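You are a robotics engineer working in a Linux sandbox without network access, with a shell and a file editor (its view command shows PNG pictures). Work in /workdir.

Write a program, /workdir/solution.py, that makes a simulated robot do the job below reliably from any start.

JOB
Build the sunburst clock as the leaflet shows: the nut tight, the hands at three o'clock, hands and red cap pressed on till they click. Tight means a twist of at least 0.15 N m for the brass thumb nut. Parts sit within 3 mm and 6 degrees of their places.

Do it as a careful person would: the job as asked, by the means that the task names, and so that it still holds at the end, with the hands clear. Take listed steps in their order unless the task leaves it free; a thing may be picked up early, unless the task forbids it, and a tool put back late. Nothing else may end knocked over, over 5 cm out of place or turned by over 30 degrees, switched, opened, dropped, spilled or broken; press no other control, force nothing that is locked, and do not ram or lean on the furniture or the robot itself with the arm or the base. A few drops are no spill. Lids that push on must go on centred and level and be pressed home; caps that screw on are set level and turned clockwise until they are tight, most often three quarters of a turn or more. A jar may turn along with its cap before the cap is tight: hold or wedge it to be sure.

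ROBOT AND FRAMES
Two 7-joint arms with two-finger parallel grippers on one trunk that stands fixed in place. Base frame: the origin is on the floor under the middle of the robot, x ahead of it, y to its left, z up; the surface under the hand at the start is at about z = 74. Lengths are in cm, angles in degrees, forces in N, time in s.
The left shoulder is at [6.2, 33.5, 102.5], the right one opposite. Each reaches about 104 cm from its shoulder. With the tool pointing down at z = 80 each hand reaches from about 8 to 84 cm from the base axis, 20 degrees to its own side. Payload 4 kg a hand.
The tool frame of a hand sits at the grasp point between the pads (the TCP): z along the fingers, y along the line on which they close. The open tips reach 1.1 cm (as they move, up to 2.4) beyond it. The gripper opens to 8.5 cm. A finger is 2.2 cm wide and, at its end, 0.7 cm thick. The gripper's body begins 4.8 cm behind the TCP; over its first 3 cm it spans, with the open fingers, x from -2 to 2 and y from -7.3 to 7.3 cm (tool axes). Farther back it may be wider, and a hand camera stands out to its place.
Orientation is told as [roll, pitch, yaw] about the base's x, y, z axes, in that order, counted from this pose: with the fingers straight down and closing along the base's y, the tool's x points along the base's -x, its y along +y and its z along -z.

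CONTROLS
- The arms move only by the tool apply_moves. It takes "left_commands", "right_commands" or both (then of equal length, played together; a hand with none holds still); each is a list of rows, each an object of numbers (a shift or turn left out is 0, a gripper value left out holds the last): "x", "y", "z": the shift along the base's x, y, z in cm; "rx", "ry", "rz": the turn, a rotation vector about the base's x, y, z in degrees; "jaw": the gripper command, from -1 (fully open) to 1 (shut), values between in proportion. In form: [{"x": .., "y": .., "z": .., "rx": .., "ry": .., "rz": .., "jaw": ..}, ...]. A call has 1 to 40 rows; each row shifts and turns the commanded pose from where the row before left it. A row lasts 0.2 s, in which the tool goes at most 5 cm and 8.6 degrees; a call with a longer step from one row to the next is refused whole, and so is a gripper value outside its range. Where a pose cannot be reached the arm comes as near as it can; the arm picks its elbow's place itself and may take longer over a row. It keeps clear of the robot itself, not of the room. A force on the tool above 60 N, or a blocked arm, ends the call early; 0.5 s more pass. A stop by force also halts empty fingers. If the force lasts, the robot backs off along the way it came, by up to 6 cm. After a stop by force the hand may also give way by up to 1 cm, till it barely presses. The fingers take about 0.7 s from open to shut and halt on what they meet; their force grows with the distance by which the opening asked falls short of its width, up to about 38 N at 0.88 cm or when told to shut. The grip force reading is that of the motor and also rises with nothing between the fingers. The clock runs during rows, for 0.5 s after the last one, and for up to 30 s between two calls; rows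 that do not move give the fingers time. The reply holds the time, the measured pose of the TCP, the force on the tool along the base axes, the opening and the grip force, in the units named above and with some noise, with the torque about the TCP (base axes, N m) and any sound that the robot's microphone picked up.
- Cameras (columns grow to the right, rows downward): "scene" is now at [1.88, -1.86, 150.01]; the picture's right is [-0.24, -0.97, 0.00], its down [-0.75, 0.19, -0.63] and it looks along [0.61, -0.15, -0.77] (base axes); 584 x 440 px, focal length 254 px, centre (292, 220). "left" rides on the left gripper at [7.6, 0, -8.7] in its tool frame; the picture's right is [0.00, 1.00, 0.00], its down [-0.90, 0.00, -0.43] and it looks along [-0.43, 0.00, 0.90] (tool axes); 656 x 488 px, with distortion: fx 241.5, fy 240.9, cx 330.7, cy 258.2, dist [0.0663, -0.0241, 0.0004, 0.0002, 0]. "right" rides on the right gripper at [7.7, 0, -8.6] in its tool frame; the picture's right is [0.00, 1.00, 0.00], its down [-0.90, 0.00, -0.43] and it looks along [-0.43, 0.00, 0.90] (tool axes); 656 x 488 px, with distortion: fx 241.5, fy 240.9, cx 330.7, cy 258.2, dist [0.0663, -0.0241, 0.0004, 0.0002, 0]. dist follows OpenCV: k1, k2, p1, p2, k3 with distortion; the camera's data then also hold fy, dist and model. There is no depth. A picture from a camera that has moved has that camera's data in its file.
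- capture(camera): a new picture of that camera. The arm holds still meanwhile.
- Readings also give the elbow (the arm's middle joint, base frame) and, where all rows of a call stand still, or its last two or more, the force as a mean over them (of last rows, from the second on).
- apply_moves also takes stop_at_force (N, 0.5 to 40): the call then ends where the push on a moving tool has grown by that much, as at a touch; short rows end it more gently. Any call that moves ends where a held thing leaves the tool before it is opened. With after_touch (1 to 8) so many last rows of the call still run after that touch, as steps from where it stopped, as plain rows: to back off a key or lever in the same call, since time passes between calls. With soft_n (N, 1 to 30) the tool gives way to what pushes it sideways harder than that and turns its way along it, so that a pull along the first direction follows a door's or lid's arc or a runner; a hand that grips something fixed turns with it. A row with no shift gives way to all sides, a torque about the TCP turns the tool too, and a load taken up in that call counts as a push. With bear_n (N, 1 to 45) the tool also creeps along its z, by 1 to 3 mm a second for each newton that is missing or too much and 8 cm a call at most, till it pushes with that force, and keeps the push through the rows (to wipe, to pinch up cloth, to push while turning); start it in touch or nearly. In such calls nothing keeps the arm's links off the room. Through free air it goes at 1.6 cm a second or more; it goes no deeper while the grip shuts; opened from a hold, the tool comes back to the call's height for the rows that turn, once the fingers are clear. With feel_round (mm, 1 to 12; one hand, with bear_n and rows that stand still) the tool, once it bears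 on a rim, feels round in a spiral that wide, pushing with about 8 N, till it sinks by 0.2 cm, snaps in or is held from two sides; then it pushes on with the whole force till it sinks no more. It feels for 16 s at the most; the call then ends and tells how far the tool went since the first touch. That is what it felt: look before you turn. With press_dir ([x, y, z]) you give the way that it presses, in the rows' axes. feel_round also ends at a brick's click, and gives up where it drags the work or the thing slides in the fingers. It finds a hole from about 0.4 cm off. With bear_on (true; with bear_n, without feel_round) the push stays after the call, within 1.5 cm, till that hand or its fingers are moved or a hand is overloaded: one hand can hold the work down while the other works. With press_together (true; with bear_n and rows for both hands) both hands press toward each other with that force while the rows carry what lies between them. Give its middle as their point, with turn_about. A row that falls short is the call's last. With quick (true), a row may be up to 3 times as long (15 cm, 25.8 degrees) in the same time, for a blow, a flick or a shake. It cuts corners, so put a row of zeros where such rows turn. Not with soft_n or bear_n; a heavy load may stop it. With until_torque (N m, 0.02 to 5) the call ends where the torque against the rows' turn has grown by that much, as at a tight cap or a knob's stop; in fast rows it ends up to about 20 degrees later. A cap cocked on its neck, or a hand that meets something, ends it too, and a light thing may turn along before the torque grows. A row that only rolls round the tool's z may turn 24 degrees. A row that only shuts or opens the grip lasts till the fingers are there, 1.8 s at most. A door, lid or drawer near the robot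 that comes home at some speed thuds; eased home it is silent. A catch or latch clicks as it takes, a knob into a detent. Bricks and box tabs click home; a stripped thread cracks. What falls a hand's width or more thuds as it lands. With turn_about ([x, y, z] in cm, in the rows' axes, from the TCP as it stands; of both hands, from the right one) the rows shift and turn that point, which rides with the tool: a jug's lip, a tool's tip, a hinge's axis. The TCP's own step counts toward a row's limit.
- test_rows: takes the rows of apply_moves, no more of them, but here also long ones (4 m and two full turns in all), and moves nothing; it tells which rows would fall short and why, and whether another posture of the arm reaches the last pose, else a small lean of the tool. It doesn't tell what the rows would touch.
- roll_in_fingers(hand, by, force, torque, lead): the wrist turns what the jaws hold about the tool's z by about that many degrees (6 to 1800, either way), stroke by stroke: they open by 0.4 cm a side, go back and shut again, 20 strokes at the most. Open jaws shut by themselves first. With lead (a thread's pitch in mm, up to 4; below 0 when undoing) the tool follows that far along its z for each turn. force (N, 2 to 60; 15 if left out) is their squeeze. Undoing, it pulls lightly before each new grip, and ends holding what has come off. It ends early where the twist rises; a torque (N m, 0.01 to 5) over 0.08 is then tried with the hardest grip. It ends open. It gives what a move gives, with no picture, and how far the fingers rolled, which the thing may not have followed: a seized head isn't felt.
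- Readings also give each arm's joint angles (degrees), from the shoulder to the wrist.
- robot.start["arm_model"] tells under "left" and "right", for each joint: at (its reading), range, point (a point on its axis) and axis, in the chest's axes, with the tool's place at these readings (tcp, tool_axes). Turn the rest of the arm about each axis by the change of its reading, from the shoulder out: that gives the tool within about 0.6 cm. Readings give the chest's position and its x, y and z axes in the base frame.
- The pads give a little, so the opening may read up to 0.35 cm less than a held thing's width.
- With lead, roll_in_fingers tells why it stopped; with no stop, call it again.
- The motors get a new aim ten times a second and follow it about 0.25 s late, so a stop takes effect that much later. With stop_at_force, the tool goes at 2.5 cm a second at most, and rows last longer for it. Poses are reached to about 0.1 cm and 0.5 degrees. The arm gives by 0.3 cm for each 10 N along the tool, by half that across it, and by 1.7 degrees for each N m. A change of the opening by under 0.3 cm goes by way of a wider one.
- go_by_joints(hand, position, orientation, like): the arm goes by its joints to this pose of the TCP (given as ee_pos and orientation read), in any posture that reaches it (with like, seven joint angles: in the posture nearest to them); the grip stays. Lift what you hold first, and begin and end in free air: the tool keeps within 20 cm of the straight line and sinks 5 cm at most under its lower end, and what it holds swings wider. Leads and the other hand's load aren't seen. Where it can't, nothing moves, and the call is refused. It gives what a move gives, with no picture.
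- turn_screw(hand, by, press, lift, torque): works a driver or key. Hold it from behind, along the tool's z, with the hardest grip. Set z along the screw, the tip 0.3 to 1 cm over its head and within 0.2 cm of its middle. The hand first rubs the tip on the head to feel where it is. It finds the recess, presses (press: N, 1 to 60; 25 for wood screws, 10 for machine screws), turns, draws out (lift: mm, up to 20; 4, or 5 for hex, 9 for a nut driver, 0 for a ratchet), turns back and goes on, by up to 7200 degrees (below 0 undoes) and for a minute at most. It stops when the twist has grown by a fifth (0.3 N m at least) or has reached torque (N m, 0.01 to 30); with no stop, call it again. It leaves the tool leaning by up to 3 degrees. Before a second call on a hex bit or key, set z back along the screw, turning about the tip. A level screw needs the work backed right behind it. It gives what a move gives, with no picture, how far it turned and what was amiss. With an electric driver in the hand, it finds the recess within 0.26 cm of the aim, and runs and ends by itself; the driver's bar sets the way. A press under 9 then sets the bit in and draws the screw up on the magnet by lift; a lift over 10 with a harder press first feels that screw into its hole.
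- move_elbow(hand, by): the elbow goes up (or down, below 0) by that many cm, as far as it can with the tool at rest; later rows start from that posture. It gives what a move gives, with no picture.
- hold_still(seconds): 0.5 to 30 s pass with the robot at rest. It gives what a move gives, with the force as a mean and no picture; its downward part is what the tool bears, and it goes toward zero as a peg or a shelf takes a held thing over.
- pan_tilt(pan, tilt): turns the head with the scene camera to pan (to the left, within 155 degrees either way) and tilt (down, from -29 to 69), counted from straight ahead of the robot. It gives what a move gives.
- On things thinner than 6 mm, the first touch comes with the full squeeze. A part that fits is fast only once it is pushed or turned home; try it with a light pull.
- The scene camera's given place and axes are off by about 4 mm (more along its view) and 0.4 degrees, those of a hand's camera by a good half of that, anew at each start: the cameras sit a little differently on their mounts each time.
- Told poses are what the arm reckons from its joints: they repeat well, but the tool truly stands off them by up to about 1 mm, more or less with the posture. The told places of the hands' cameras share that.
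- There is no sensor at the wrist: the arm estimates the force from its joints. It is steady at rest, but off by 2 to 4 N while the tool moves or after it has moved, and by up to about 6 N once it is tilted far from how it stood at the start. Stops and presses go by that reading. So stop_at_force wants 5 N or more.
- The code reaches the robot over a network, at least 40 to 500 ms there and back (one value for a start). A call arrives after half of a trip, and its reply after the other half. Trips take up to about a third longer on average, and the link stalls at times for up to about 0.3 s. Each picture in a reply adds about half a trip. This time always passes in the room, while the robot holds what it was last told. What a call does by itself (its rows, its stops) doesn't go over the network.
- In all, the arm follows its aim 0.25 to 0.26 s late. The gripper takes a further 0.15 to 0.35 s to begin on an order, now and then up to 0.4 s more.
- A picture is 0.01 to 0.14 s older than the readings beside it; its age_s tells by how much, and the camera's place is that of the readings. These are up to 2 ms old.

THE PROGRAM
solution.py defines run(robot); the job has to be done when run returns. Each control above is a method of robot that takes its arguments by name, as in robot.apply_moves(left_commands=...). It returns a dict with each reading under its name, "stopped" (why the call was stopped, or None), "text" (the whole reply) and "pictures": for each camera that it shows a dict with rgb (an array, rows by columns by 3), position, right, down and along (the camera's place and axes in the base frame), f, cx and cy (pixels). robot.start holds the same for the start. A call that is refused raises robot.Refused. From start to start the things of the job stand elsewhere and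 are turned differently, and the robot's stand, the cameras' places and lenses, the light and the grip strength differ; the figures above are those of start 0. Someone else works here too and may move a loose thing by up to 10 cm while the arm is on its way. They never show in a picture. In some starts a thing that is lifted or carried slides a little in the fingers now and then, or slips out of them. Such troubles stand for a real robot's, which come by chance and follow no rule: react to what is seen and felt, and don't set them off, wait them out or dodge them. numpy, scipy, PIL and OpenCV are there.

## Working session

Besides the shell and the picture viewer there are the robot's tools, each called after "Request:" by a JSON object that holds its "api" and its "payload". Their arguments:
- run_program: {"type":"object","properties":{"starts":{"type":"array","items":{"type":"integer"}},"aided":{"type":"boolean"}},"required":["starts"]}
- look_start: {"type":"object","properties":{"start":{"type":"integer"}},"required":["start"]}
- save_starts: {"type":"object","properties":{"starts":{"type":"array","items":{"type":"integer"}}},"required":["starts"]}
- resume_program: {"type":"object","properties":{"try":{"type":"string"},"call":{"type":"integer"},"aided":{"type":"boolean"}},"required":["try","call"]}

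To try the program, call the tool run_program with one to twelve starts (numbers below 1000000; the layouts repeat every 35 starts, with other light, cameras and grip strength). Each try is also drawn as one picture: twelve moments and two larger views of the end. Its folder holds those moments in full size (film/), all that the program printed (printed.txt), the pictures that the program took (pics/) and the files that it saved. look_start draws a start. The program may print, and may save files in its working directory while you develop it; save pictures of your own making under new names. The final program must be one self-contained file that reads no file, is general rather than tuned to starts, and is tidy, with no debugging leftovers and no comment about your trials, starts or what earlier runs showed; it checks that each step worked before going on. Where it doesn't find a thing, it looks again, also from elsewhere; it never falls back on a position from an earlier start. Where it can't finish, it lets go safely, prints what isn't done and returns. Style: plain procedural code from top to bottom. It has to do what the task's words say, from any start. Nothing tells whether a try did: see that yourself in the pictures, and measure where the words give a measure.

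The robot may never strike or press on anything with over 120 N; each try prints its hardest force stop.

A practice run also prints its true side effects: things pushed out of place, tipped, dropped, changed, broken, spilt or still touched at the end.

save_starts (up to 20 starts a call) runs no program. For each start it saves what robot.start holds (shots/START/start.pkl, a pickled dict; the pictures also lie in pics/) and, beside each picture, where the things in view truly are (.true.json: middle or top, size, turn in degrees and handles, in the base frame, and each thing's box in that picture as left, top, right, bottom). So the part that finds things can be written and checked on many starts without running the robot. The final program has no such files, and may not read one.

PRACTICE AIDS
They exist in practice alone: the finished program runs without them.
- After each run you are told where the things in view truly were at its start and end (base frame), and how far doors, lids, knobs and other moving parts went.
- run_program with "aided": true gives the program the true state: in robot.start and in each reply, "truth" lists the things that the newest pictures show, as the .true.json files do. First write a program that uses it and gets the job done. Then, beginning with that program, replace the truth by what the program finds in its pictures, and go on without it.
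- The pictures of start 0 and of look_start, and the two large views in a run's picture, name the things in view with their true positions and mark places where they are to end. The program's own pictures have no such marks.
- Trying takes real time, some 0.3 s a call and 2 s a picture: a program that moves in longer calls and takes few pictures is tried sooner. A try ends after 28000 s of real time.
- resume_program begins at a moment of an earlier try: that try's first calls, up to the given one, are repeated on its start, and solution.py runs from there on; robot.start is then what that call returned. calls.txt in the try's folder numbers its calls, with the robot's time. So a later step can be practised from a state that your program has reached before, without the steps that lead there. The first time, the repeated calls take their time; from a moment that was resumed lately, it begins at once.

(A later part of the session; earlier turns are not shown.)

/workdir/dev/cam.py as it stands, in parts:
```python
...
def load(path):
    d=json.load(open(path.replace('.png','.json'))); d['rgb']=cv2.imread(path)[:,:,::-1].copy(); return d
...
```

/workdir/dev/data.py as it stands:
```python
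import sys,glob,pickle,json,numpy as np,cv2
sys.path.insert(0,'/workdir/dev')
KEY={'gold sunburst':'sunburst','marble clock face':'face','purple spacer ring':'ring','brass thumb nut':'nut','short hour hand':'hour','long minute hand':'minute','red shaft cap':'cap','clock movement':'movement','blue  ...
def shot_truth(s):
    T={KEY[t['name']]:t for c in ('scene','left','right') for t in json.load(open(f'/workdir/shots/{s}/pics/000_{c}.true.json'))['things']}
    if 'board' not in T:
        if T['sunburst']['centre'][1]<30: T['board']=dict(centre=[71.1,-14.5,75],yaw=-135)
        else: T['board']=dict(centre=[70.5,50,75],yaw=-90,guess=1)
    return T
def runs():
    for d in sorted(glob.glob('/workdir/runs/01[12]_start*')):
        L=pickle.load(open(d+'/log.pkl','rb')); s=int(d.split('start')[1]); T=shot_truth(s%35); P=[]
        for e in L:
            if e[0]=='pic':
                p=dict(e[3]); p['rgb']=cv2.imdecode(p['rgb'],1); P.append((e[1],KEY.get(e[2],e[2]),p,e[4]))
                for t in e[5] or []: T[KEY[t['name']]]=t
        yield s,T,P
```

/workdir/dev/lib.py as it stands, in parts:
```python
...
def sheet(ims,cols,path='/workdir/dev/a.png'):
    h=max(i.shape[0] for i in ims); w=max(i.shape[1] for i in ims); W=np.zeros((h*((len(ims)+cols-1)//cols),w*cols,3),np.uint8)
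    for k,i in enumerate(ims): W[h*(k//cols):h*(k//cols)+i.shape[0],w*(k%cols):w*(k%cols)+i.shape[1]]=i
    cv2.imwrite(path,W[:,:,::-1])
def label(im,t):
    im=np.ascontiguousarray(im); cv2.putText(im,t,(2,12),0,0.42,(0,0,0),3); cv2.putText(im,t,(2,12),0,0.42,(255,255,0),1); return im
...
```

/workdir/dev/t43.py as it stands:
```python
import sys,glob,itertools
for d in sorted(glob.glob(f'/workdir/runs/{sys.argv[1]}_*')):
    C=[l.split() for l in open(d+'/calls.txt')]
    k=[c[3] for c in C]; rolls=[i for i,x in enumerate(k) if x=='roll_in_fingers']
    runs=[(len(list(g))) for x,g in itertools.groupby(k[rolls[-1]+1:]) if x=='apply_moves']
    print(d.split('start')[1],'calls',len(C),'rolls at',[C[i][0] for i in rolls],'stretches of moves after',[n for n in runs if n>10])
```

Request:
{"api": "run_program", "payload": {"starts": [72042,72043,72044,72045,72046,72047,72048,72049,72050,72051,72052,72053]}}

```text
start 72042: the program ran to its end; ended at 983 s after 351 calls; force stops 0; side effects: none; picture: runs/063_start72042/film.png
truly, at the start (base frame, cm): gold sunburst middle [92.8, 6.1, 75.7], turned 24.0 degrees; marble clock face middle [66.7, -30.8, 75.7], turned -47.0 degrees; purple spacer ring middle [58.5, -13.2, 75.2], turned 68.0 degrees; brass thumb nut middle [54.0, -37.3, 75.2], turned -129.0 degrees; short hour hand middle [61.8, -19.3, 75.2], turned -86.0 degrees; long minute hand middle [48.1, -27.4, 75.2], turned 176.0 degrees; red shaft cap middle [43.6, -25.0, 75.4], turned 124.0 degrees; blue project board middle [71.1, -14.5, 75.0], turned -135.0 degrees; clock movement middle [72.5, -15.9, 78.3], turned -135.0 degrees
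truly, at the end (base frame, cm): gold sunburst middle [72.5, -16.0, 77.3], turned -133.0 degrees; marble clock face middle [72.4, -16.0, 77.8], turned -137.0 degrees; purple spacer ring middle [72.4, -16.0, 77.8], turned 66.0 degrees; brass thumb nut middle [72.5, -16.0, 78.7], turned -151.0 degrees; short hour hand middle [71.5, -16.9, 79.8], turned -137.0 degrees; long minute hand middle [74.0, -17.6, 80.7], turned -136.0 degrees; red shaft cap middle [72.5, -16.0, 81.7], turned 123.0 degrees; clock movement middle [72.5, -16.0, 78.3], turned -135.0 degrees; blue project board middle [71.1, -14.5, 75.0], turned -135.0 degrees; clock leaflet middle [98.0, -33.6, 87.3], turned -124.0 degrees

start 72043: the program ran to its end; ended at 731 s after 277 calls; force stops 0; side effects: none; picture: runs/063_start72043/film.png
truly, at the start (base frame, cm): gold sunburst middle [89.0, 10.0, 75.7], turned 172.0 degrees; marble clock face middle [59.2, -33.4, 75.7], turned -45.0 degrees; purple spacer ring middle [58.0, -49.8, 75.2], turned -107.0 degrees; brass thumb nut middle [42.6, -31.1, 75.2], turned 62.0 degrees; short hour hand middle [54.3, -11.7, 75.2], turned -11.0 degrees; long minute hand middle [45.5, -21.1, 75.2], turned 31.0 degrees; red shaft cap middle [34.0, -32.0, 75.4], turned -127.0 degrees
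truly, at the end (base frame, cm): gold sunburst middle [72.4, -16.0, 77.3], turned -136.0 degrees; marble clock face middle [72.4, -16.0, 77.8], turned -136.0 degrees; purple spacer ring middle [72.4, -15.9, 77.8], turned -109.0 degrees; brass thumb nut middle [72.5, -16.0, 78.7], turned 40.0 degrees; short hour hand middle [71.5, -16.9, 79.8], turned -136.0 degrees; long minute hand middle [74.1, -17.6, 80.7], turned -136.0 degrees; red shaft cap middle [72.5, -16.0, 81.7], turned -126.0 degrees; clock movement middle [72.5, -16.0, 78.3], turned -135.0 degrees; blue project board middle [71.1, -14.5, 75.0], turned -135.0 degrees; clock leaflet middle [90.8, -41.5, 87.3], turned -135.0 degrees

start 72044: the program ran to its end; ended at 809 s after 303 calls; force stops 0; side effects: none; picture: runs/063_start72044/film.png
truly, at the start (base frame, cm): gold sunburst middle [63.2, 62.5, 75.7], turned -156.0 degrees; marble clock face middle [67.3, 21.3, 75.7], turned 46.0 degrees; purple spacer ring middle [49.9, -0.1, 75.2], turned -150.0 degrees; brass thumb nut middle [62.6, 6.5, 75.2], turned -40.0 degrees; short hour hand middle [46.6, 30.2, 75.2], turned 104.0 degrees; long minute hand middle [47.6, 17.4, 75.2], turned -29.0 degrees; red shaft cap middle [50.8, 9.0, 75.4], turned -95.0 degrees; clock movement middle [62.5, 40.0, 78.3], turned -90.0 degrees; blue project board middle [60.5, 40.0, 75.0], turned -90.0 degrees
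truly, at the end (base frame, cm): gold sunburst middle [62.5, 40.1, 77.3], turned -94.0 degrees; marble clock face middle [62.5, 40.1, 77.8], turned -91.0 degrees; purple spacer ring middle [62.5, 40.1, 77.8], turned -152.0 degrees; brass thumb nut middle [62.5, 40.0, 78.7], turned -64.0 degrees; short hour hand middle [62.5, 38.6, 79.8], turned -90.0 degrees; long minute hand middle [64.8, 40.0, 80.7], turned -91.0 degrees; red shaft cap middle [62.5, 40.0, 81.7], turned -96.0 degrees; blue project board middle [60.5, 40.0, 75.0], turned -90.0 degrees; clock leaflet middle [93.2, 45.8, 87.3], turned -98.0 degrees

start 72045: the program ran to its end; ended at 884 s after 351 calls; force stops 0; side effects: none; picture: runs/063_start72045/film.png
truly, at the start (base frame, cm): gold sunburst middle [86.7, 3.1, 75.7], turned -8.0 degrees; marble clock face middle [60.8, -34.7, 75.7], turned -120.0 degrees; purple spacer ring middle [48.5, -20.8, 75.2], turned 61.0 degrees; brass thumb nut middle [46.8, -41.9, 75.2], turned -173.0 degrees; short hour hand middle [64.2, -17.0, 75.2], turned 51.0 degrees; long minute hand middle [50.0, -28.4, 75.2], turned -65.0 degrees; red shaft cap middle [38.5, -26.0, 75.4], turned -162.0 degrees; clock movement middle [72.5, -15.9, 78.3], turned -135.0 degrees; blue project board middle [71.1, -14.5, 75.0], turned -135.0 degrees
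truly, at the end (base frame, cm): gold sunburst middle [72.5, -15.9, 77.3], turned -137.0 degrees; marble clock face middle [72.5, -15.9, 77.8], turned -137.0 degrees; purple spacer ring middle [72.5, -15.9, 77.8], turned 56.0 degrees; brass thumb nut middle [72.5, -16.0, 78.7], turned 166.0 degrees; short hour hand middle [71.5, -16.9, 79.8], turned -137.0 degrees; long minute hand middle [74.0, -17.6, 80.7], turned -136.0 degrees; red shaft cap middle [72.5, -16.0, 81.7], turned -163.0 degrees; clock movement middle [72.5, -16.0, 78.3], turned -135.0 degrees; blue project board middle [71.1, -14.5, 75.0], turned -135.0 degrees; clock leaflet middle [97.7, -33.9, 87.3], turned -134.0 degrees

start 72046: the program ran to its end; ended at 815 s after 334 calls; force stops 0; side effects: none; picture: runs/063_start72046/film.png
truly, at the start (base frame, cm): gold sunburst middle [66.0, 80.9, 75.7], turned -74.0 degrees; marble clock face middle [73.2, 36.0, 75.7], turned -135.0 degrees; purple spacer ring middle [70.0, 10.4, 75.2], turned 121.0 degrees; brass thumb nut middle [61.9, 15.3, 75.2], turned -172.0 degrees; short hour hand middle [55.3, 30.1, 75.2], turned -62.0 degrees; long minute hand middle [52.5, 19.0, 75.2], turned -108.0 degrees; red shaft cap middle [54.1, 11.3, 75.4], turned -104.0 degrees; blue project board middle [65.5, 50.0, 75.0], turned -90.0 degrees; clock movement middle [67.5, 50.0, 78.3], turned -90.0 degrees
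truly, at the end (base frame, cm): gold sunburst middle [67.5, 50.0, 77.3], turned -92.0 degrees; marble clock face middle [67.5, 50.0, 77.8], turned -92.0 degrees; purple spacer ring middle [67.5, 50.0, 77.8], turned 86.0 degrees; brass thumb nut middle [67.5, 50.0, 78.7], turned 174.0 degrees; short hour hand middle [67.5, 48.6, 79.8], turned -91.0 degrees; long minute hand middle [69.8, 49.9, 80.7], turned -91.0 degrees; red shaft cap middle [67.5, 50.0, 81.7], turned -105.0 degrees; blue project board middle [65.5, 50.0, 75.0], turned -90.0 degrees; clock leaflet middle [97.3, 54.9, 87.3], turned -95.0 degrees

start 72047: the program ran to its end; ended at 834 s after 347 calls; force stops 0; side effects: none; picture: runs/063_start72047/film.png
truly, at the start (base frame, cm): gold sunburst middle [61.2, 62.2, 75.7], turned 115.0 degrees; marble clock face middle [69.5, 21.4, 75.7], turned 107.0 degrees; purple spacer ring middle [76.5, 2.3, 75.2], turned 159.0 degrees; brass thumb nut middle [59.2, 8.0, 75.2], turned -58.0 degrees; short hour hand middle [50.6, 26.8, 75.2], turned -93.0 degrees; long minute hand middle [44.9, 16.0, 75.2], turned 159.0 degrees; red shaft cap middle [54.6, 0.4, 75.4], turned 119.0 degrees; clock movement middle [62.5, 40.0, 78.3], turned -90.0 degrees; blue project board middle [60.5, 40.0, 75.0], turned -90.0 degrees
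truly, at the end (base frame, cm): gold sunburst middle [62.5, 39.9, 77.3], turned -91.0 degrees; marble clock face middle [62.5, 39.9, 77.8], turned -92.0 degrees; purple spacer ring middle [62.5, 39.9, 77.8], turned 157.0 degrees; brass thumb nut middle [62.5, 39.9, 78.7], turned -78.0 degrees; short hour hand middle [62.5, 38.5, 79.8], turned -91.0 degrees; long minute hand middle [64.8, 39.9, 80.7], turned -91.0 degrees; red shaft cap middle [62.5, 39.9, 81.7], turned 118.0 degrees; blue project board middle [60.5, 40.0, 75.0], turned -90.0 degrees; clock leaflet middle [91.6, 39.0, 87.3], turned -84.0 degrees

start 72048: the program ran to its end; ended at 937 s after 374 calls; force stops 0; side effects: none; picture: runs/063_start72048/film.png
truly, at the start (base frame, cm): gold sunburst middle [92.8, 4.4, 75.7], turned 20.0 degrees; marble clock face middle [60.8, -34.7, 75.7], turned -120.0 degrees; purple spacer ring middle [44.2, -47.6, 75.1], turned -24.0 degrees; brass thumb nut middle [52.9, -44.3, 75.2], turned 0.0 degrees; short hour hand middle [58.5, -15.6, 75.2], turned 115.0 degrees; long minute hand middle [44.5, -27.8, 75.2], turned 59.0 degrees; red shaft cap middle [37.4, -33.3, 75.4], turned -19.0 degrees
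truly, at the end (base frame, cm): gold sunburst middle [72.5, -16.0, 77.3], turned -136.0 degrees; marble clock face middle [72.5, -16.0, 77.8], turned -136.0 degrees; purple spacer ring middle [72.5, -16.0, 77.8], turned -26.0 degrees; brass thumb nut middle [72.5, -16.0, 78.7], turned -19.0 degrees; short hour hand middle [71.5, -16.9, 79.8], turned -137.0 degrees; long minute hand middle [74.0, -17.6, 80.7], turned -136.0 degrees; red shaft cap middle [72.5, -16.0, 81.7], turned -20.0 degrees; clock movement middle [72.5, -16.0, 78.3], turned -135.0 degrees; blue project board middle [71.1, -14.5, 75.0], turned -135.0 degrees; clock leaflet middle [91.6, -39.4, 87.3], turned -128.0 degrees

start 72049: the program ran to its end; ended at 808 s after 288 calls; force stops 0; side effects: none; picture: runs/063_start72049/film.png
truly, at the start (base frame, cm): gold sunburst middle [62.1, 75.6, 75.7], turned 107.0 degrees; marble clock face middle [65.9, 34.1, 75.7], turned -124.0 degrees; purple spacer ring middle [63.9, 5.7, 74.4], turned 11.0 degrees; brass thumb nut middle [68.9, 16.4, 75.2], turned -65.0 degrees; short hour hand middle [50.5, 32.8, 75.2], turned -179.0 degrees; long minute hand middle [51.7, 24.6, 75.2], turned -145.0 degrees; red shaft cap middle [58.9, 6.7, 74.6], turned 54.0 degrees; blue project board middle [65.5, 50.0, 75.0], turned -90.0 degrees; clock movement middle [67.5, 50.0, 78.3], turned -90.0 degrees
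truly, at the end (base frame, cm): gold sunburst middle [67.6, 50.0, 77.3], turned -90.0 degrees; marble clock face middle [67.6, 50.0, 77.8], turned -90.0 degrees; purple spacer ring middle [67.6, 50.0, 77.8], turned -37.0 degrees; brass thumb nut middle [67.5, 50.0, 78.7], turned -100.0 degrees; short hour hand middle [67.5, 48.6, 79.8], turned -90.0 degrees; long minute hand middle [69.8, 50.0, 80.7], turned -89.0 degrees; red shaft cap middle [67.5, 50.0, 81.7], turned 51.0 degrees; blue project board middle [65.5, 50.0, 75.0], turned -90.0 degrees; clock leaflet middle [95.9, 54.8, 87.3], turned -96.0 degrees

start 72050: the program ran to its end; ended at 823 s after 338 calls; force stops 0; side effects: none; picture: runs/063_start72050/film.png
truly, at the start (base frame, cm): gold sunburst middle [62.4, 80.3, 75.7], turned -2.0 degrees; marble clock face middle [72.6, 42.3, 75.7], turned -61.0 degrees; purple spacer ring middle [60.6, 18.9, 75.2], turned 44.0 degrees; brass thumb nut middle [66.7, 24.5, 75.2], turned 106.0 degrees; short hour hand middle [59.8, 33.0, 75.2], turned 93.0 degrees; long minute hand middle [59.1, 26.5, 75.2], turned -91.0 degrees; red shaft cap middle [57.5, 14.3, 75.4], turned 94.0 degrees; blue project board middle [65.5, 55.0, 75.0], turned -90.0 degrees; clock movement middle [67.5, 55.0, 78.3], turned -90.0 degrees
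truly, at the end (base frame, cm): gold sunburst middle [67.5, 55.0, 77.3], turned -92.0 degrees; marble clock face middle [67.5, 55.0, 77.8], turned -92.0 degrees; purple spacer ring middle [67.5, 55.0, 77.8], turned 39.0 degrees; brass thumb nut middle [67.5, 55.0, 78.7], turned 85.0 degrees; short hour hand middle [67.5, 53.6, 79.8], turned -91.0 degrees; long minute hand middle [69.8, 54.9, 80.7], turned -92.0 degrees; red shaft cap middle [67.5, 55.0, 81.7], turned 93.0 degrees; blue project board middle [65.5, 55.0, 75.0], turned -90.0 degrees; clock leaflet middle [98.0, 56.6, 87.3], turned -96.0 degrees

start 72051: the program ran to its end; ended at 888 s after 347 calls; force stops 0; side effects: none; picture: runs/063_start72051/film.png
truly, at the start (base frame, cm): gold sunburst middle [95.0, 9.5, 75.7], turned 14.0 degrees; marble clock face middle [63.1, -32.0, 75.7], turned -180.0 degrees; purple spacer ring middle [32.3, -37.0, 74.8], turned -28.0 degrees; brass thumb nut middle [52.2, -41.6, 75.2], turned -23.0 degrees; short hour hand middle [50.9, -13.5, 75.2], turned 127.0 degrees; long minute hand middle [45.3, -20.2, 75.2], turned 146.0 degrees; red shaft cap middle [41.1, -37.4, 75.4], turned -47.0 degrees; blue project board middle [71.1, -14.5, 75.0], turned -135.0 degrees; clock movement middle [72.5, -15.9, 78.3], turned -135.0 degrees; clock leaflet middle [89.4, -40.7, 87.3], turned -137.0 degrees
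truly, at the end (base frame, cm): gold sunburst middle [72.5, -15.9, 77.3], turned -137.0 degrees; marble clock face middle [72.5, -15.9, 77.8], turned -137.0 degrees; purple spacer ring middle [72.5, -15.9, 77.8], turned -32.0 degrees; brass thumb nut middle [72.5, -15.9, 78.7], turned -44.0 degrees; short hour hand middle [71.4, -16.9, 79.8], turned -137.0 degrees; long minute hand middle [74.0, -17.6, 80.7], turned -137.0 degrees; red shaft cap middle [72.5, -15.9, 81.7], turned -49.0 degrees; clock movement middle [72.5, -15.9, 78.3], turned -135.0 degrees; blue project board middle [71.1, -14.5, 75.0], turned -135.0 degrees; clock leaflet middle [89.4, -40.7, 87.3], turned -137.0 degrees

start 72052: the program ran to its end; ended at 799 s after 305 calls; force stops 0; side effects: none; picture: runs/063_start72052/film.png
truly, at the start (base frame, cm): gold sunburst middle [62.3, 60.1, 75.7], turned -36.0 degrees; marble clock face middle [69.2, 23.6, 75.7], turned 0.0 degrees; purple spacer ring middle [73.5, -4.5, 74.4], turned 161.0 degrees; brass thumb nut middle [67.2, 7.2, 75.2], turned -156.0 degrees; short hour hand middle [47.8, 28.9, 75.2], turned -179.0 degrees; long minute hand middle [49.5, 8.0, 75.2], turned 127.0 degrees; red shaft cap middle [57.0, 3.4, 75.4], turned -122.0 degrees; clock movement middle [62.5, 40.0, 78.3], turned -90.0 degrees; blue project board middle [60.5, 40.0, 75.0], turned -90.0 degrees
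truly, at the end (base frame, cm): gold sunburst middle [62.4, 40.1, 77.3], turned -91.0 degrees; marble clock face middle [62.4, 40.1, 77.8], turned -92.0 degrees; purple spacer ring middle [62.5, 40.1, 77.8], turned 158.0 degrees; brass thumb nut middle [62.5, 40.1, 78.7], turned 179.0 degrees; short hour hand middle [62.5, 38.7, 79.8], turned -90.0 degrees; long minute hand middle [64.8, 40.0, 80.7], turned -91.0 degrees; red shaft cap middle [62.5, 40.1, 81.7], turned -122.0 degrees; blue project board middle [60.5, 40.0, 75.0], turned -90.0 degrees; clock leaflet middle [90.1, 35.8, 87.3], turned -91.0 degrees

start 72053: the program ran to its end; ended at 1040 s after 408 calls; force stops 0; side effects: none; picture: runs/063_start72053/film.png
truly, at the start (base frame, cm): gold sunburst middle [84.9, 4.8, 75.7], turned 98.0 degrees; marble clock face middle [60.0, -29.9, 75.7], turned 125.0 degrees; purple spacer ring middle [52.5, -48.5, 75.2], turned 113.0 degrees; brass thumb nut middle [38.7, -40.8, 75.2], turned -69.0 degrees; short hour hand middle [53.8, -14.9, 75.2], turned -95.0 degrees; long minute hand middle [40.6, -26.9, 75.2], turned -159.0 degrees; red shaft cap middle [34.7, -27.8, 75.4], turned -79.0 degrees; blue project board middle [71.1, -14.5, 75.0], turned -135.0 degrees; clock movement middle [72.5, -15.9, 78.3], turned -135.0 degrees
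truly, at the end (base frame, cm): gold sunburst middle [72.5, -15.9, 77.3], turned -137.0 degrees; marble clock face middle [72.5, -15.9, 77.8], turned -137.0 degrees; purple spacer ring middle [72.5, -15.9, 77.8], turned 116.0 degrees; brass thumb nut middle [72.5, -16.0, 78.7], turned -88.0 degrees; short hour hand middle [71.4, -16.9, 79.8], turned -138.0 degrees; long minute hand middle [74.0, -17.6, 80.7], turned -136.0 degrees; red shaft cap middle [72.5, -16.0, 81.7], turned -79.0 degrees; clock movement middle [72.5, -16.0, 78.3], turned -135.0 degrees; blue project board middle [71.1, -14.5, 75.0], turned -135.0 degrees; clock leaflet middle [95.4, -34.5, 87.3], turned -144.0 degrees
```

Request:
{"api": "run_program", "payload": {"starts": [72054,72055,72056,72057,72058,72059,72060,72061,72062,72063,72064]}}

```text
start 72054: the program ran to its end; ended at 803 s after 308 calls; force stops 0; side effects: none; picture: runs/064_start72054/film.png
truly, at the start (base frame, cm): gold sunburst middle [98.7, 5.1, 75.7], turned -134.0 degrees; marble clock face middle [65.5, -29.5, 75.7], turned -77.0 degrees; purple spacer ring middle [45.1, -35.9, 75.2], turned 22.0 degrees; brass thumb nut middle [43.7, -50.4, 74.4], turned -161.0 degrees; short hour hand middle [48.6, -16.8, 75.2], turned -9.0 degrees; long minute hand middle [49.2, -25.8, 75.2], turned -164.0 degrees; red shaft cap middle [46.7, -30.9, 75.4], turned 133.0 degrees; clock movement middle [72.5, -15.9, 78.3], turned -135.0 degrees; blue project board middle [71.1, -14.5, 75.0], turned -135.0 degrees
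truly, at the end (base frame, cm): gold sunburst middle [72.5, -15.9, 77.3], turned -136.0 degrees; marble clock face middle [72.5, -15.9, 77.8], turned -136.0 degrees; purple spacer ring middle [72.5, -15.9, 77.8], turned 19.0 degrees; brass thumb nut middle [72.5, -15.9, 78.7], turned 176.0 degrees; short hour hand middle [71.4, -16.9, 79.8], turned -137.0 degrees; long minute hand middle [74.0, -17.6, 80.7], turned -136.0 degrees; red shaft cap middle [72.5, -15.9, 81.7], turned 132.0 degrees; clock movement middle [72.5, -15.9, 78.3], turned -135.0 degrees; blue project board middle [71.1, -14.5, 75.0], turned -135.0 degrees; clock leaflet middle [100.0, -28.0, 87.3], turned -140.0 degrees

start 72055: the program ran to its end; ended at 760 s after 291 calls; force stops 0; side effects: none; picture: runs/064_start72055/film.png
truly, at the start (base frame, cm): gold sunburst middle [60.9, 76.2, 75.7], turned -57.0 degrees; marble clock face middle [83.4, 10.7, 75.5], turned -95.0 degrees; purple spacer ring middle [50.3, 9.4, 75.2], turned -173.0 degrees; brass thumb nut middle [63.4, 5.9, 75.2], turned 162.0 degrees; short hour hand middle [51.5, 28.1, 75.2], turned 47.0 degrees; long minute hand middle [57.7, 19.5, 75.2], turned -90.0 degrees; red shaft cap middle [58.8, 4.7, 75.4], turned -69.0 degrees; blue project board middle [65.5, 45.0, 75.0], turned -90.0 degrees; clock movement middle [67.5, 45.0, 78.3], turned -90.0 degrees
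truly, at the end (base frame, cm): gold sunburst middle [67.6, 45.1, 77.3], turned -94.0 degrees; marble clock face middle [67.6, 45.1, 77.8], turned -94.0 degrees; purple spacer ring middle [67.5, 45.0, 77.8], turned 129.0 degrees; brass thumb nut middle [67.5, 45.0, 78.7], turned 142.0 degrees; short hour hand middle [67.5, 43.6, 79.8], turned -92.0 degrees; long minute hand middle [69.8, 44.9, 80.7], turned -92.0 degrees; red shaft cap middle [67.5, 45.0, 81.7], turned -72.0 degrees; blue project board middle [65.5, 45.0, 75.0], turned -90.0 degrees; clock leaflet middle [98.1, 47.7, 87.3], turned -85.0 degrees

start 72056: the program ran to its end; ended at 1157 s after 510 calls; force stops 0; side effects: none; picture: runs/064_start72056/film.png
truly, at the start (base frame, cm): gold sunburst middle [62.7, 61.0, 75.7], turned 59.0 degrees; marble clock face middle [68.8, 23.4, 75.7], turned -139.0 degrees; purple spacer ring middle [54.6, -2.8, 74.9], turned 113.0 degrees; brass thumb nut middle [70.4, -3.0, 74.9], turned -50.0 degrees; short hour hand middle [55.7, 16.9, 75.2], turned 90.0 degrees; long minute hand middle [51.0, 13.2, 75.2], turned 37.0 degrees; red shaft cap middle [51.5, 3.5, 75.4], turned 43.0 degrees; clock movement middle [62.5, 40.0, 78.3], turned -90.0 degrees; blue project board middle [60.5, 40.0, 75.0], turned -90.0 degrees
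truly, at the end (base frame, cm): gold sunburst middle [62.5, 40.0, 77.3], turned -92.0 degrees; marble clock face middle [62.5, 40.0, 77.8], turned -92.0 degrees; purple spacer ring middle [62.6, 40.0, 77.8], turned 105.0 degrees; brass thumb nut middle [62.5, 40.0, 78.7], turned -78.0 degrees; short hour hand middle [62.5, 38.6, 79.8], turned -91.0 degrees; long minute hand middle [64.8, 39.9, 80.7], turned -91.0 degrees; red shaft cap middle [62.5, 40.0, 81.7], turned 41.0 degrees; blue project board middle [60.5, 40.0, 75.0], turned -90.0 degrees; clock leaflet middle [89.8, 34.3, 87.3], turned -91.0 degrees

start 72057: the program ran to its end; ended at 725 s after 265 calls; force stops 0; side effects: none; picture: runs/064_start72057/film.png
truly, at the start (base frame, cm): gold sunburst middle [94.5, 7.9, 75.7], turned -42.0 degrees; marble clock face middle [57.6, -32.4, 75.7], turned -125.0 degrees; purple spacer ring middle [55.1, -47.9, 75.2], turned 54.0 degrees; brass thumb nut middle [49.6, -43.4, 75.2], turned 12.0 degrees; short hour hand middle [49.2, -15.9, 75.2], turned 48.0 degrees; long minute hand middle [47.8, -26.1, 75.2], turned 121.0 degrees; red shaft cap middle [39.4, -33.2, 75.4], turned -45.0 degrees
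truly, at the end (base frame, cm): gold sunburst middle [72.4, -15.9, 77.3], turned -137.0 degrees; marble clock face middle [72.4, -15.9, 77.8], turned -137.0 degrees; purple spacer ring middle [72.4, -15.9, 77.8], turned 51.0 degrees; brass thumb nut middle [72.4, -15.9, 78.7], turned -8.0 degrees; short hour hand middle [71.4, -16.9, 79.8], turned -138.0 degrees; long minute hand middle [74.0, -17.6, 80.7], turned -137.0 degrees; red shaft cap middle [72.4, -15.9, 81.7], turned -47.0 degrees; clock movement middle [72.4, -15.9, 78.3], turned -135.0 degrees; blue project board middle [71.1, -14.5, 75.0], turned -135.0 degrees; clock leaflet middle [94.5, -33.5, 87.3], turned -138.0 degrees

start 72058: the program ran to its end; ended at 993 s after 375 calls; force stops 0; side effects: none; picture: runs/064_start72058/film.png
truly, at the start (base frame, cm): gold sunburst middle [74.8, 67.8, 75.7], turned -99.0 degrees; marble clock face middle [77.2, 31.4, 75.7], turned 8.0 degrees; purple spacer ring middle [65.6, 37.2, 75.2], turned 72.0 degrees; brass thumb nut middle [67.9, 12.0, 75.2], turned -125.0 degrees; short hour hand middle [65.5, 26.8, 75.2], turned 142.0 degrees; long minute hand middle [54.5, 19.8, 75.2], turned 179.0 degrees; red shaft cap middle [61.1, 4.0, 75.4], turned 24.0 degrees
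truly, at the end (base frame, cm): gold sunburst middle [72.5, 45.0, 77.3], turned -92.0 degrees; marble clock face middle [72.6, 45.0, 77.8], turned -92.0 degrees; purple spacer ring middle [72.6, 45.0, 77.8], turned 69.0 degrees; brass thumb nut middle [72.6, 45.0, 78.7], turned -147.0 degrees; short hour hand middle [72.5, 43.6, 79.8], turned -91.0 degrees; long minute hand middle [74.8, 44.9, 80.7], turned -91.0 degrees; red shaft cap middle [72.6, 45.0, 81.7], turned 22.0 degrees; blue project board middle [70.5, 45.0, 75.0], turned -90.0 degrees; clock leaflet middle [101.3, 51.9, 87.3], turned -88.0 degrees

start 72059: the program ran to its end; ended at 844 s after 303 calls; force stops 0; side effects: none; picture: runs/064_start72059/film.png
truly, at the start (base frame, cm): gold sunburst middle [85.5, 0.1, 75.7], turned -144.0 degrees; marble clock face middle [65.5, -28.3, 75.7], turned 133.0 degrees; purple spacer ring middle [36.5, -42.5, 74.4], turned -172.0 degrees; brass thumb nut middle [48.6, -37.4, 75.2], turned -90.0 degrees; short hour hand middle [59.0, -13.6, 75.2], turned -125.0 degrees; long minute hand middle [47.8, -27.8, 75.2], turned -91.0 degrees; red shaft cap middle [39.0, -25.2, 75.4], turned 149.0 degrees; clock movement middle [72.5, -15.9, 78.3], turned -135.0 degrees; clock leaflet middle [87.9, -42.7, 87.3], turned -133.0 degrees; blue project board middle [71.1, -14.5, 75.0], turned -135.0 degrees
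truly, at the end (base frame, cm): gold sunburst middle [72.5, -16.0, 77.3], turned -137.0 degrees; marble clock face middle [72.5, -16.0, 77.8], turned -137.0 degrees; purple spacer ring middle [72.5, -16.0, 77.8], turned -131.0 degrees; brass thumb nut middle [72.5, -16.0, 78.7], turned -115.0 degrees; short hour hand middle [71.5, -16.9, 79.8], turned -136.0 degrees; long minute hand middle [74.0, -17.6, 80.7], turned -137.0 degrees; red shaft cap middle [72.5, -16.0, 81.7], turned 147.0 degrees; clock movement middle [72.5, -16.0, 78.3], turned -135.0 degrees; blue project board middle [71.1, -14.5, 75.0], turned -135.0 degrees; clock leaflet middle [87.9, -42.7, 87.3], turned -133.0 degrees

start 72060: the program ran to its end; ended at 801 s after 304 calls; force stops 0; side effects: none; picture: runs/064_start72060/film.png
truly, at the start (base frame, cm): gold sunburst middle [66.0, 56.4, 75.7], turned 4.0 degrees; marble clock face middle [70.5, 14.5, 75.7], turned 79.0 degrees; purple spacer ring middle [73.6, -2.5, 75.0], turned -46.0 degrees; brass thumb nut middle [55.6, -0.8, 75.2], turned -125.0 degrees; short hour hand middle [50.8, 23.3, 75.2], turned 5.0 degrees; long minute hand middle [54.4, 14.5, 75.2], turned -149.0 degrees; red shaft cap middle [50.9, 2.5, 75.4], turned 19.0 degrees; clock movement middle [62.5, 40.0, 78.3], turned -90.0 degrees; blue project board middle [60.5, 40.0, 75.0], turned -90.0 degrees; clock leaflet middle [91.4, 50.4, 87.3], turned -87.0 degrees
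truly, at the end (base frame, cm): gold sunburst middle [62.6, 39.9, 77.3], turned -90.0 degrees; marble clock face middle [62.6, 40.0, 77.8], turned -90.0 degrees; purple spacer ring middle [62.5, 40.0, 77.8], turned -48.0 degrees; brass thumb nut middle [62.5, 40.0, 78.7], turned -148.0 degrees; short hour hand middle [62.5, 38.6, 79.8], turned -90.0 degrees; long minute hand middle [64.8, 40.0, 80.7], turned -90.0 degrees; red shaft cap middle [62.5, 40.0, 81.7], turned 19.0 degrees; blue project board middle [60.5, 40.0, 75.0], turned -90.0 degrees; clock leaflet middle [91.4, 50.4, 87.3], turned -87.0 degrees

start 72061: the program ran to its end; ended at 738 s after 264 calls; force stops 0; side effects: none; picture: runs/064_start72061/film.png
truly, at the start (base frame, cm): gold sunburst middle [66.9, 70.1, 75.7], turned 57.0 degrees; marble clock face middle [71.5, 36.2, 75.7], turned 13.0 degrees; purple spacer ring middle [75.7, 21.2, 75.2], turned 127.0 degrees; brass thumb nut middle [64.0, 22.9, 75.2], turned -141.0 degrees; short hour hand middle [50.2, 37.3, 75.2], turned -112.0 degrees; long minute hand middle [51.0, 26.6, 75.2], turned 149.0 degrees; red shaft cap middle [53.6, 9.9, 75.4], turned -145.0 degrees; blue project board middle [65.5, 50.0, 75.0], turned -90.0 degrees; clock movement middle [67.5, 50.0, 78.3], turned -90.0 degrees
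truly, at the end (base frame, cm): gold sunburst middle [67.5, 50.0, 77.3], turned -92.0 degrees; marble clock face middle [67.5, 50.0, 77.8], turned -92.0 degrees; purple spacer ring middle [67.5, 50.0, 77.8], turned 125.0 degrees; brass thumb nut middle [67.5, 50.0, 78.7], turned -162.0 degrees; short hour hand middle [67.5, 48.6, 79.8], turned -91.0 degrees; long minute hand middle [69.8, 50.0, 80.7], turned -90.0 degrees; red shaft cap middle [67.5, 50.0, 81.7], turned -146.0 degrees; blue project board middle [65.5, 50.0, 75.0], turned -90.0 degrees; clock leaflet middle [96.1, 52.0, 87.3], turned -85.0 degrees

start 72062: the program ran to its end; ended at 825 s after 350 calls; force stops 0; side effects: none; picture: runs/064_start72062/film.png
truly, at the start (base frame, cm): gold sunburst middle [62.3, 71.6, 75.7], turned 137.0 degrees; marble clock face middle [72.4, 38.2, 75.7], turned -167.0 degrees; purple spacer ring middle [81.6, 24.8, 75.2], turned 85.0 degrees; brass thumb nut middle [63.1, 15.8, 75.2], turned 44.0 degrees; short hour hand middle [49.8, 38.2, 75.2], turned -55.0 degrees; long minute hand middle [57.1, 28.1, 75.2], turned -179.0 degrees; red shaft cap middle [52.6, 16.8, 75.4], turned -65.0 degrees; blue project board middle [65.5, 50.0, 75.0], turned -90.0 degrees; clock movement middle [67.5, 50.0, 78.3], turned -90.0 degrees
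truly, at the end (base frame, cm): gold sunburst middle [67.5, 49.9, 77.3], turned -90.0 degrees; marble clock face middle [67.5, 49.9, 77.8], turned -90.0 degrees; purple spacer ring middle [67.5, 50.0, 77.8], turned 77.0 degrees; brass thumb nut middle [67.5, 50.0, 78.7], turned 26.0 degrees; short hour hand middle [67.5, 48.6, 79.8], turned -90.0 degrees; long minute hand middle [69.7, 50.0, 80.7], turned -90.0 degrees; red shaft cap middle [67.5, 50.0, 81.7], turned -65.0 degrees; blue project board middle [65.5, 50.0, 75.0], turned -90.0 degrees; clock leaflet middle [97.0, 55.4, 87.3], turned -89.0 degrees

start 72063: the program ran to its end; ended at 731 s after 270 calls; force stops 0; side effects: none; picture: runs/064_start72063/film.png
truly, at the start (base frame, cm): gold sunburst middle [60.4, 69.1, 75.7], turned 18.0 degrees; marble clock face middle [68.8, 26.5, 75.7], turned 108.0 degrees; purple spacer ring middle [64.7, -4.5, 74.4], turned -105.0 degrees; brass thumb nut middle [71.4, 8.2, 75.2], turned 173.0 degrees; short hour hand middle [54.2, 26.2, 75.2], turned -27.0 degrees; long minute hand middle [46.3, 10.9, 75.2], turned 45.0 degrees; red shaft cap middle [56.6, 3.6, 75.4], turned 138.0 degrees; clock movement middle [62.5, 40.0, 78.3], turned -90.0 degrees; blue project board middle [60.5, 40.0, 75.0], turned -90.0 degrees
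truly, at the end (base frame, cm): gold sunburst middle [62.5, 40.0, 77.3], turned -90.0 degrees; marble clock face middle [62.5, 40.0, 77.8], turned -90.0 degrees; purple spacer ring middle [62.5, 40.0, 77.8], turned -138.0 degrees; brass thumb nut middle [62.5, 40.0, 78.7], turned 148.0 degrees; short hour hand middle [62.5, 38.6, 79.8], turned -90.0 degrees; long minute hand middle [64.8, 40.0, 80.7], turned -90.0 degrees; red shaft cap middle [62.5, 40.0, 81.7], turned 138.0 degrees; blue project board middle [60.5, 40.0, 75.0], turned -90.0 degrees; clock leaflet middle [92.7, 37.8, 87.3], turned -98.0 degrees

start 72064: the program ran to its end; ended at 819 s after 330 calls; force stops 0; side effects: none; picture: runs/064_start72064/film.png
truly, at the start (base frame, cm): gold sunburst middle [82.0, 2.6, 75.7], turned -57.0 degrees; marble clock face middle [60.8, -34.6, 75.7], turned -120.0 degrees; purple spacer ring middle [58.8, -49.9, 75.2], turned 86.0 degrees; brass thumb nut middle [44.2, -35.7, 75.2], turned -155.0 degrees; short hour hand middle [53.5, -21.5, 75.2], turned -135.0 degrees; long minute hand middle [49.4, -19.2, 75.2], turned -28.0 degrees; red shaft cap middle [48.3, -26.0, 75.4], turned 53.0 degrees; clock movement middle [72.5, -15.9, 78.3], turned -135.0 degrees
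truly, at the end (base frame, cm): gold sunburst middle [72.5, -15.9, 77.3], turned -138.0 degrees; marble clock face middle [72.5, -15.9, 77.8], turned -138.0 degrees; purple spacer ring middle [72.5, -15.9, 77.8], turned 83.0 degrees; brass thumb nut middle [72.5, -16.0, 78.7], turned -173.0 degrees; short hour hand middle [71.4, -16.9, 79.8], turned -137.0 degrees; long minute hand middle [74.0, -17.6, 80.7], turned -137.0 degrees; red shaft cap middle [72.5, -16.0, 81.7], turned 56.0 degrees; clock movement middle [72.5, -16.0, 78.3], turned -135.0 degrees; blue project board middle [71.1, -14.5, 75.0], turned -135.0 degrees; clock leaflet middle [95.2, -35.8, 87.3], turned -124.0 degrees
```

```bash
cd /workdir && cmp solution.py dev/final_062.py && cat runs/06[234]_*/printed.txt | wc -c; for r in 062 063 064; do python3 dev/t43.py $r; done; awk '{k=substr($4,1,1); if($4=="capture")printf "C%s ",$1; else if(k=="r") printf "ROLL "; else printf "."}' runs/064_start72056/calls.txt; echo; ls runs/064_start72056/pics | grep png | tr '\n' ' '
```

```text
0
72030 calls 288 rolls at ['147', '149', '151', '153'] stretches of moves after [38]
72031 calls 307 rolls at ['155', '157', '159', '161'] stretches of moves after [32]
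72032 calls 346 rolls at ['193', '195', '197', '199'] stretches of moves after [50]
72033 calls 287 rolls at ['160', '162', '164', '166'] stretches of moves after [23]
72034 calls 384 rolls at ['243', '245', '247', '249'] stretches of moves after [38]
72035 calls 323 rolls at ['130', '132', '134', '136'] stretches of moves after [89]
72036 calls 297 rolls at ['168', '170', '172', '174'] stretches of moves after [26]
72037 calls 291 rolls at ['143', '145', '147', '149'] stretches of moves after [44]
72038 calls 292 rolls at ['149', '151', '153', '155'] stretches of moves after [26]
72039 calls 339 rolls at ['147', '149', '151', '153'] stretches of moves after [89]
72040 calls 340 rolls at ['169', '171', '173', '175'] stretches of moves after [68]
72041 calls 300 rolls at ['168', '170', '172', '174'] stretches of moves after [29]
72042 calls 351 rolls at ['219', '221', '223', '225'] stretches of moves after [29]
72043 calls 277 rolls at ['130', '132', '134', '136'] stretches of moves after [26]
72044 calls 303 rolls at ['155', '157', '159', '161'] stretches of moves after [44]
72045 calls 351 rolls at ['167', '169', '171', '173'] stretches of moves after [80]
72046 calls 334 rolls at ['142', '144', '146', '148'] stretches of moves after [89]
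72047 calls 347 rolls at ['145', '147', '149', '151'] stretches of moves after [89]
72048 calls 374 rolls at ['213', '215', '217', '219'] stretches of moves after [41]
72049 calls 288 rolls at ['156', '158', '160', '162'] stretches of moves after [29]
72050 calls 338 rolls at ['144', '146', '148', '150'] stretches of moves after [89]
72051 calls 347 rolls at ['187', '189', '191', '193'] stretches of moves after [56]
72052 calls 305 rolls at ['179', '181', '183', '185'] stretches of moves after [23]
72053 calls 408 rolls at ['185', '187', '189', '191'] stretches of moves after [89]
72054 calls 308 rolls at ['155', '157', '159', '161'] stretches of moves after [50]
72055 calls 291 rolls at ['158', '160', '162'] stretches of moves after [32]
72056 calls 510 rolls at ['317', '319', '321', '323'] stretches of moves after [89]
72057 calls 265 rolls at ['130', '132', '134', '136'] stretches of moves after [32]
72058 calls 375 rolls at ['180', '182', '184', '186'] stretches of moves after [89]
72059 calls 303 rolls at ['159', '161', '163', '165'] stretches of moves after [41]
72060 calls 304 rolls at ['157', '159', '161', '163'] stretches of moves after [44]
72061 calls 264 rolls at ['144', '146', '148', '150'] stretches of moves after [17]
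72062 calls 350 rolls at ['159', '161', '163', '165'] stretches of moves after [89]
72063 calls 270 rolls at ['142', '144', '146', '148'] stretches of moves after [23]
72064 calls 330 rolls at ['123', '125', '127', '129'] stretches of moves after [89]
...C4 ..C7 ..C10 ..C13 ..C16 ..C19 ..C22 ..C25 ..C28 ..C31 ..C34 ..C37 ..C40 ..C43 .C45 .....C51 ..C54 ..C57 ..C60 ..C63 ..C66 .C68 ..C71 ......C78 ..C81 ..C84 ..C87 ..C90 ..C93 .C95 ......C102 ..C105 ..C108 ..C111 .C113 ......C120 ..C123 ..C126 ..C129 .C131 ......C138 ..C141 ..C144 ..C147 .C149 ......C156 ..C159 ..C162 ..C165 .C167 .C169 ......C176 ..C179 ..C182 ..C185 .C187 ......C194 ..C197 ..C200 ..C203 .C205 ......C212 ..C215 ..C218 ..C221 .C223 ..C226 ......C233 ..C236 ..C239 ..C242 ..C245 ..C248 .C250 .....C256 ..C259 ..C262 ..C265 .C267 .C269 ......C276 ..C279 ..C282 ..C285 ..C288 ..C291 .C293 .....C299 ..C302 ..C305 ..C308 .C310 .C312 ....ROLL .ROLL .ROLL .ROLL .........................................................................................C413 ..C416 ..C419 ..C422 ..C425 ..C428 ..C431 ..C434 ..C437 ..C440 ......C447 ..C450 ..C453 ..C456 ..C459 ..C462 .C464 ..C467 ......C474 ..C477 ..C480 ..C483 ..C486 ..C489 .C491 .......C499 ..C502 ..C505 ..C508 ..
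000_left.png 000_right.png 000_scene.png 005_scene.png 008_left.png 012_left.png 016_left.png 020_left.png 024_left.png 028_left.png 032_left.png 036_left.png 040_left.png 045_left.png 049_left.png 053_left.png 056_left.png 059_left.png 067_left.png 070_left.png 074_left.png 078_left.png 081_left.png 085_left.png 088_left.png 091_left.png 100_left.png 103_left.png 107_left.png 111_left.png 114_left.png 117_left.png 120_left.png 128_left.png 132_left.png 135_left.png 138_left.png 141_left.png 149_left.png 152_left.png 156_left.png 159_left.png 161_left.png 169_left.png 173_left.png 176_left.png 179_left.png 181_left.png 189_left.png 192_left.png 196_left.png 199_left.png 201_left.png 203_left.png 211_left.png 214_left.png 218_left.png 221_left.png 223_left.png 231_left.png 234_left.png 237_left.png 241_left.png 243_left.png 251_left.png 254_left.png 257_left.png 260_left.png 262_left.png 266_left.png 273_left.png 276_left.png 280_left.png 283_left.png 286_left.png 289_left.png 291_left.png 298_left.png 301_left.png 304_left.png 307_left.png 309_left.png 311_left.png 319_left.png 322_left.png 325_left.png 328_left.png 331_left.png 335_left.png 337_left.png 343_left.png 346_left.png 349_left.png 352_left.png 355_left.png 357_left.png 463_left.png 467_left.png 470_left.png 473_left.png 476_left.png 479_left.png 482_left.png 485_left.png 488_left.png 491_left.png 499_left.png 502_left.png 505_left.png 508_left.png 511_left.png 514_left.png 516_left.png 519_left.png 527_left.png 530_left.png 533_left.png 536_left.png 539_left.png 542_left.png 544_left.png 552_left.png 555_left.png 559_left.png 562_left.png 
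```

View /workdir/runs/064_start72056/film.png

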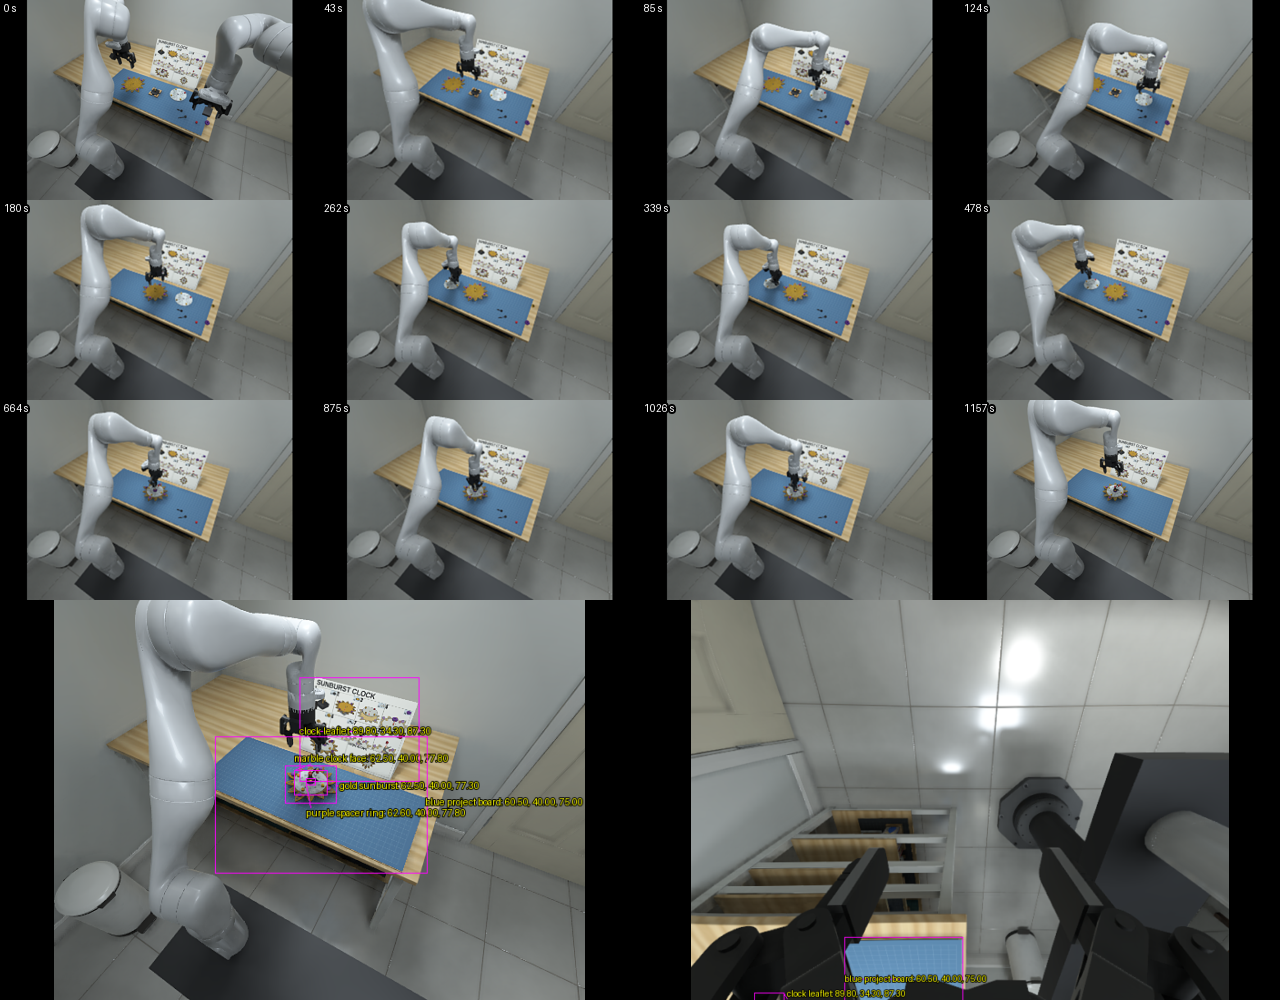

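```bash
cd /workdir/dev && cat > t49.py <<'E'
from lib import *
import sys
run=sys.argv[1]; cs=[int(a) for a in sys.argv[2:]]
calls=[l.split() for l in open(f'/workdir/runs/{run}/calls.txt')]; caps=[int(c[0]) for c in calls if c[3]=='capture']
files=sorted([f[:-5] for f in glob.glob(f'/workdir/runs/{run}/pics/*.json') if not f.endswith('.true.json') and '/000_' not in f],key=lambda f:int(f.split('/')[-1].split('_')[0])); m=dict(zip(caps,files))
sheet([label(cv2.resize(cv2.imread(m[c]+'.png')[::-1,::-1,::-1],(420,312)),str(c)) for c in cs],3)
for c in cs: print(c,np.round(json.load(open(m[c]+'.json'))['position'],1))
E
python3 t49.py 064_start72056 93 95 111 113 131 149 167 169 187 205 223 226; sed -n 88,104p ../runs/064_start72056/calls.txt
```

```text
93 [68.2 19.5 86.7]
95 [62.4 42.2 94.1]
111 [62.3 64.2 86.7]
113 [62.6 42.2 94.1]
131 [62.4 42.2 94.1]
149 [62.6 42.1 94.1]
167 [62.6 42.2 94.1]
169 [62.5 42.2 94.1]
187 [62.6 42.2 94.1]
205 [62.6 42.2 94.1]
223 [62.6 42.1 94.1]
226 [62.5 42.2 89.9]
88 192.6 s apply_moves
89 195.3 s apply_moves
90 195.4 s capture
91 197.7 s apply_moves
92 199.1 s apply_moves
93 199.1 s capture
94 205.3 s apply_moves
95 205.3 s capture
96 214.7 s apply_moves
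97 216.6 s apply_moves
98 217.8 s apply_moves
99 219.5 s apply_moves
100 220.7 s apply_moves
101 225.8 s apply_moves
102 225.9 s capture
103 227.5 s apply_moves
104 231.5 s apply_moves
```

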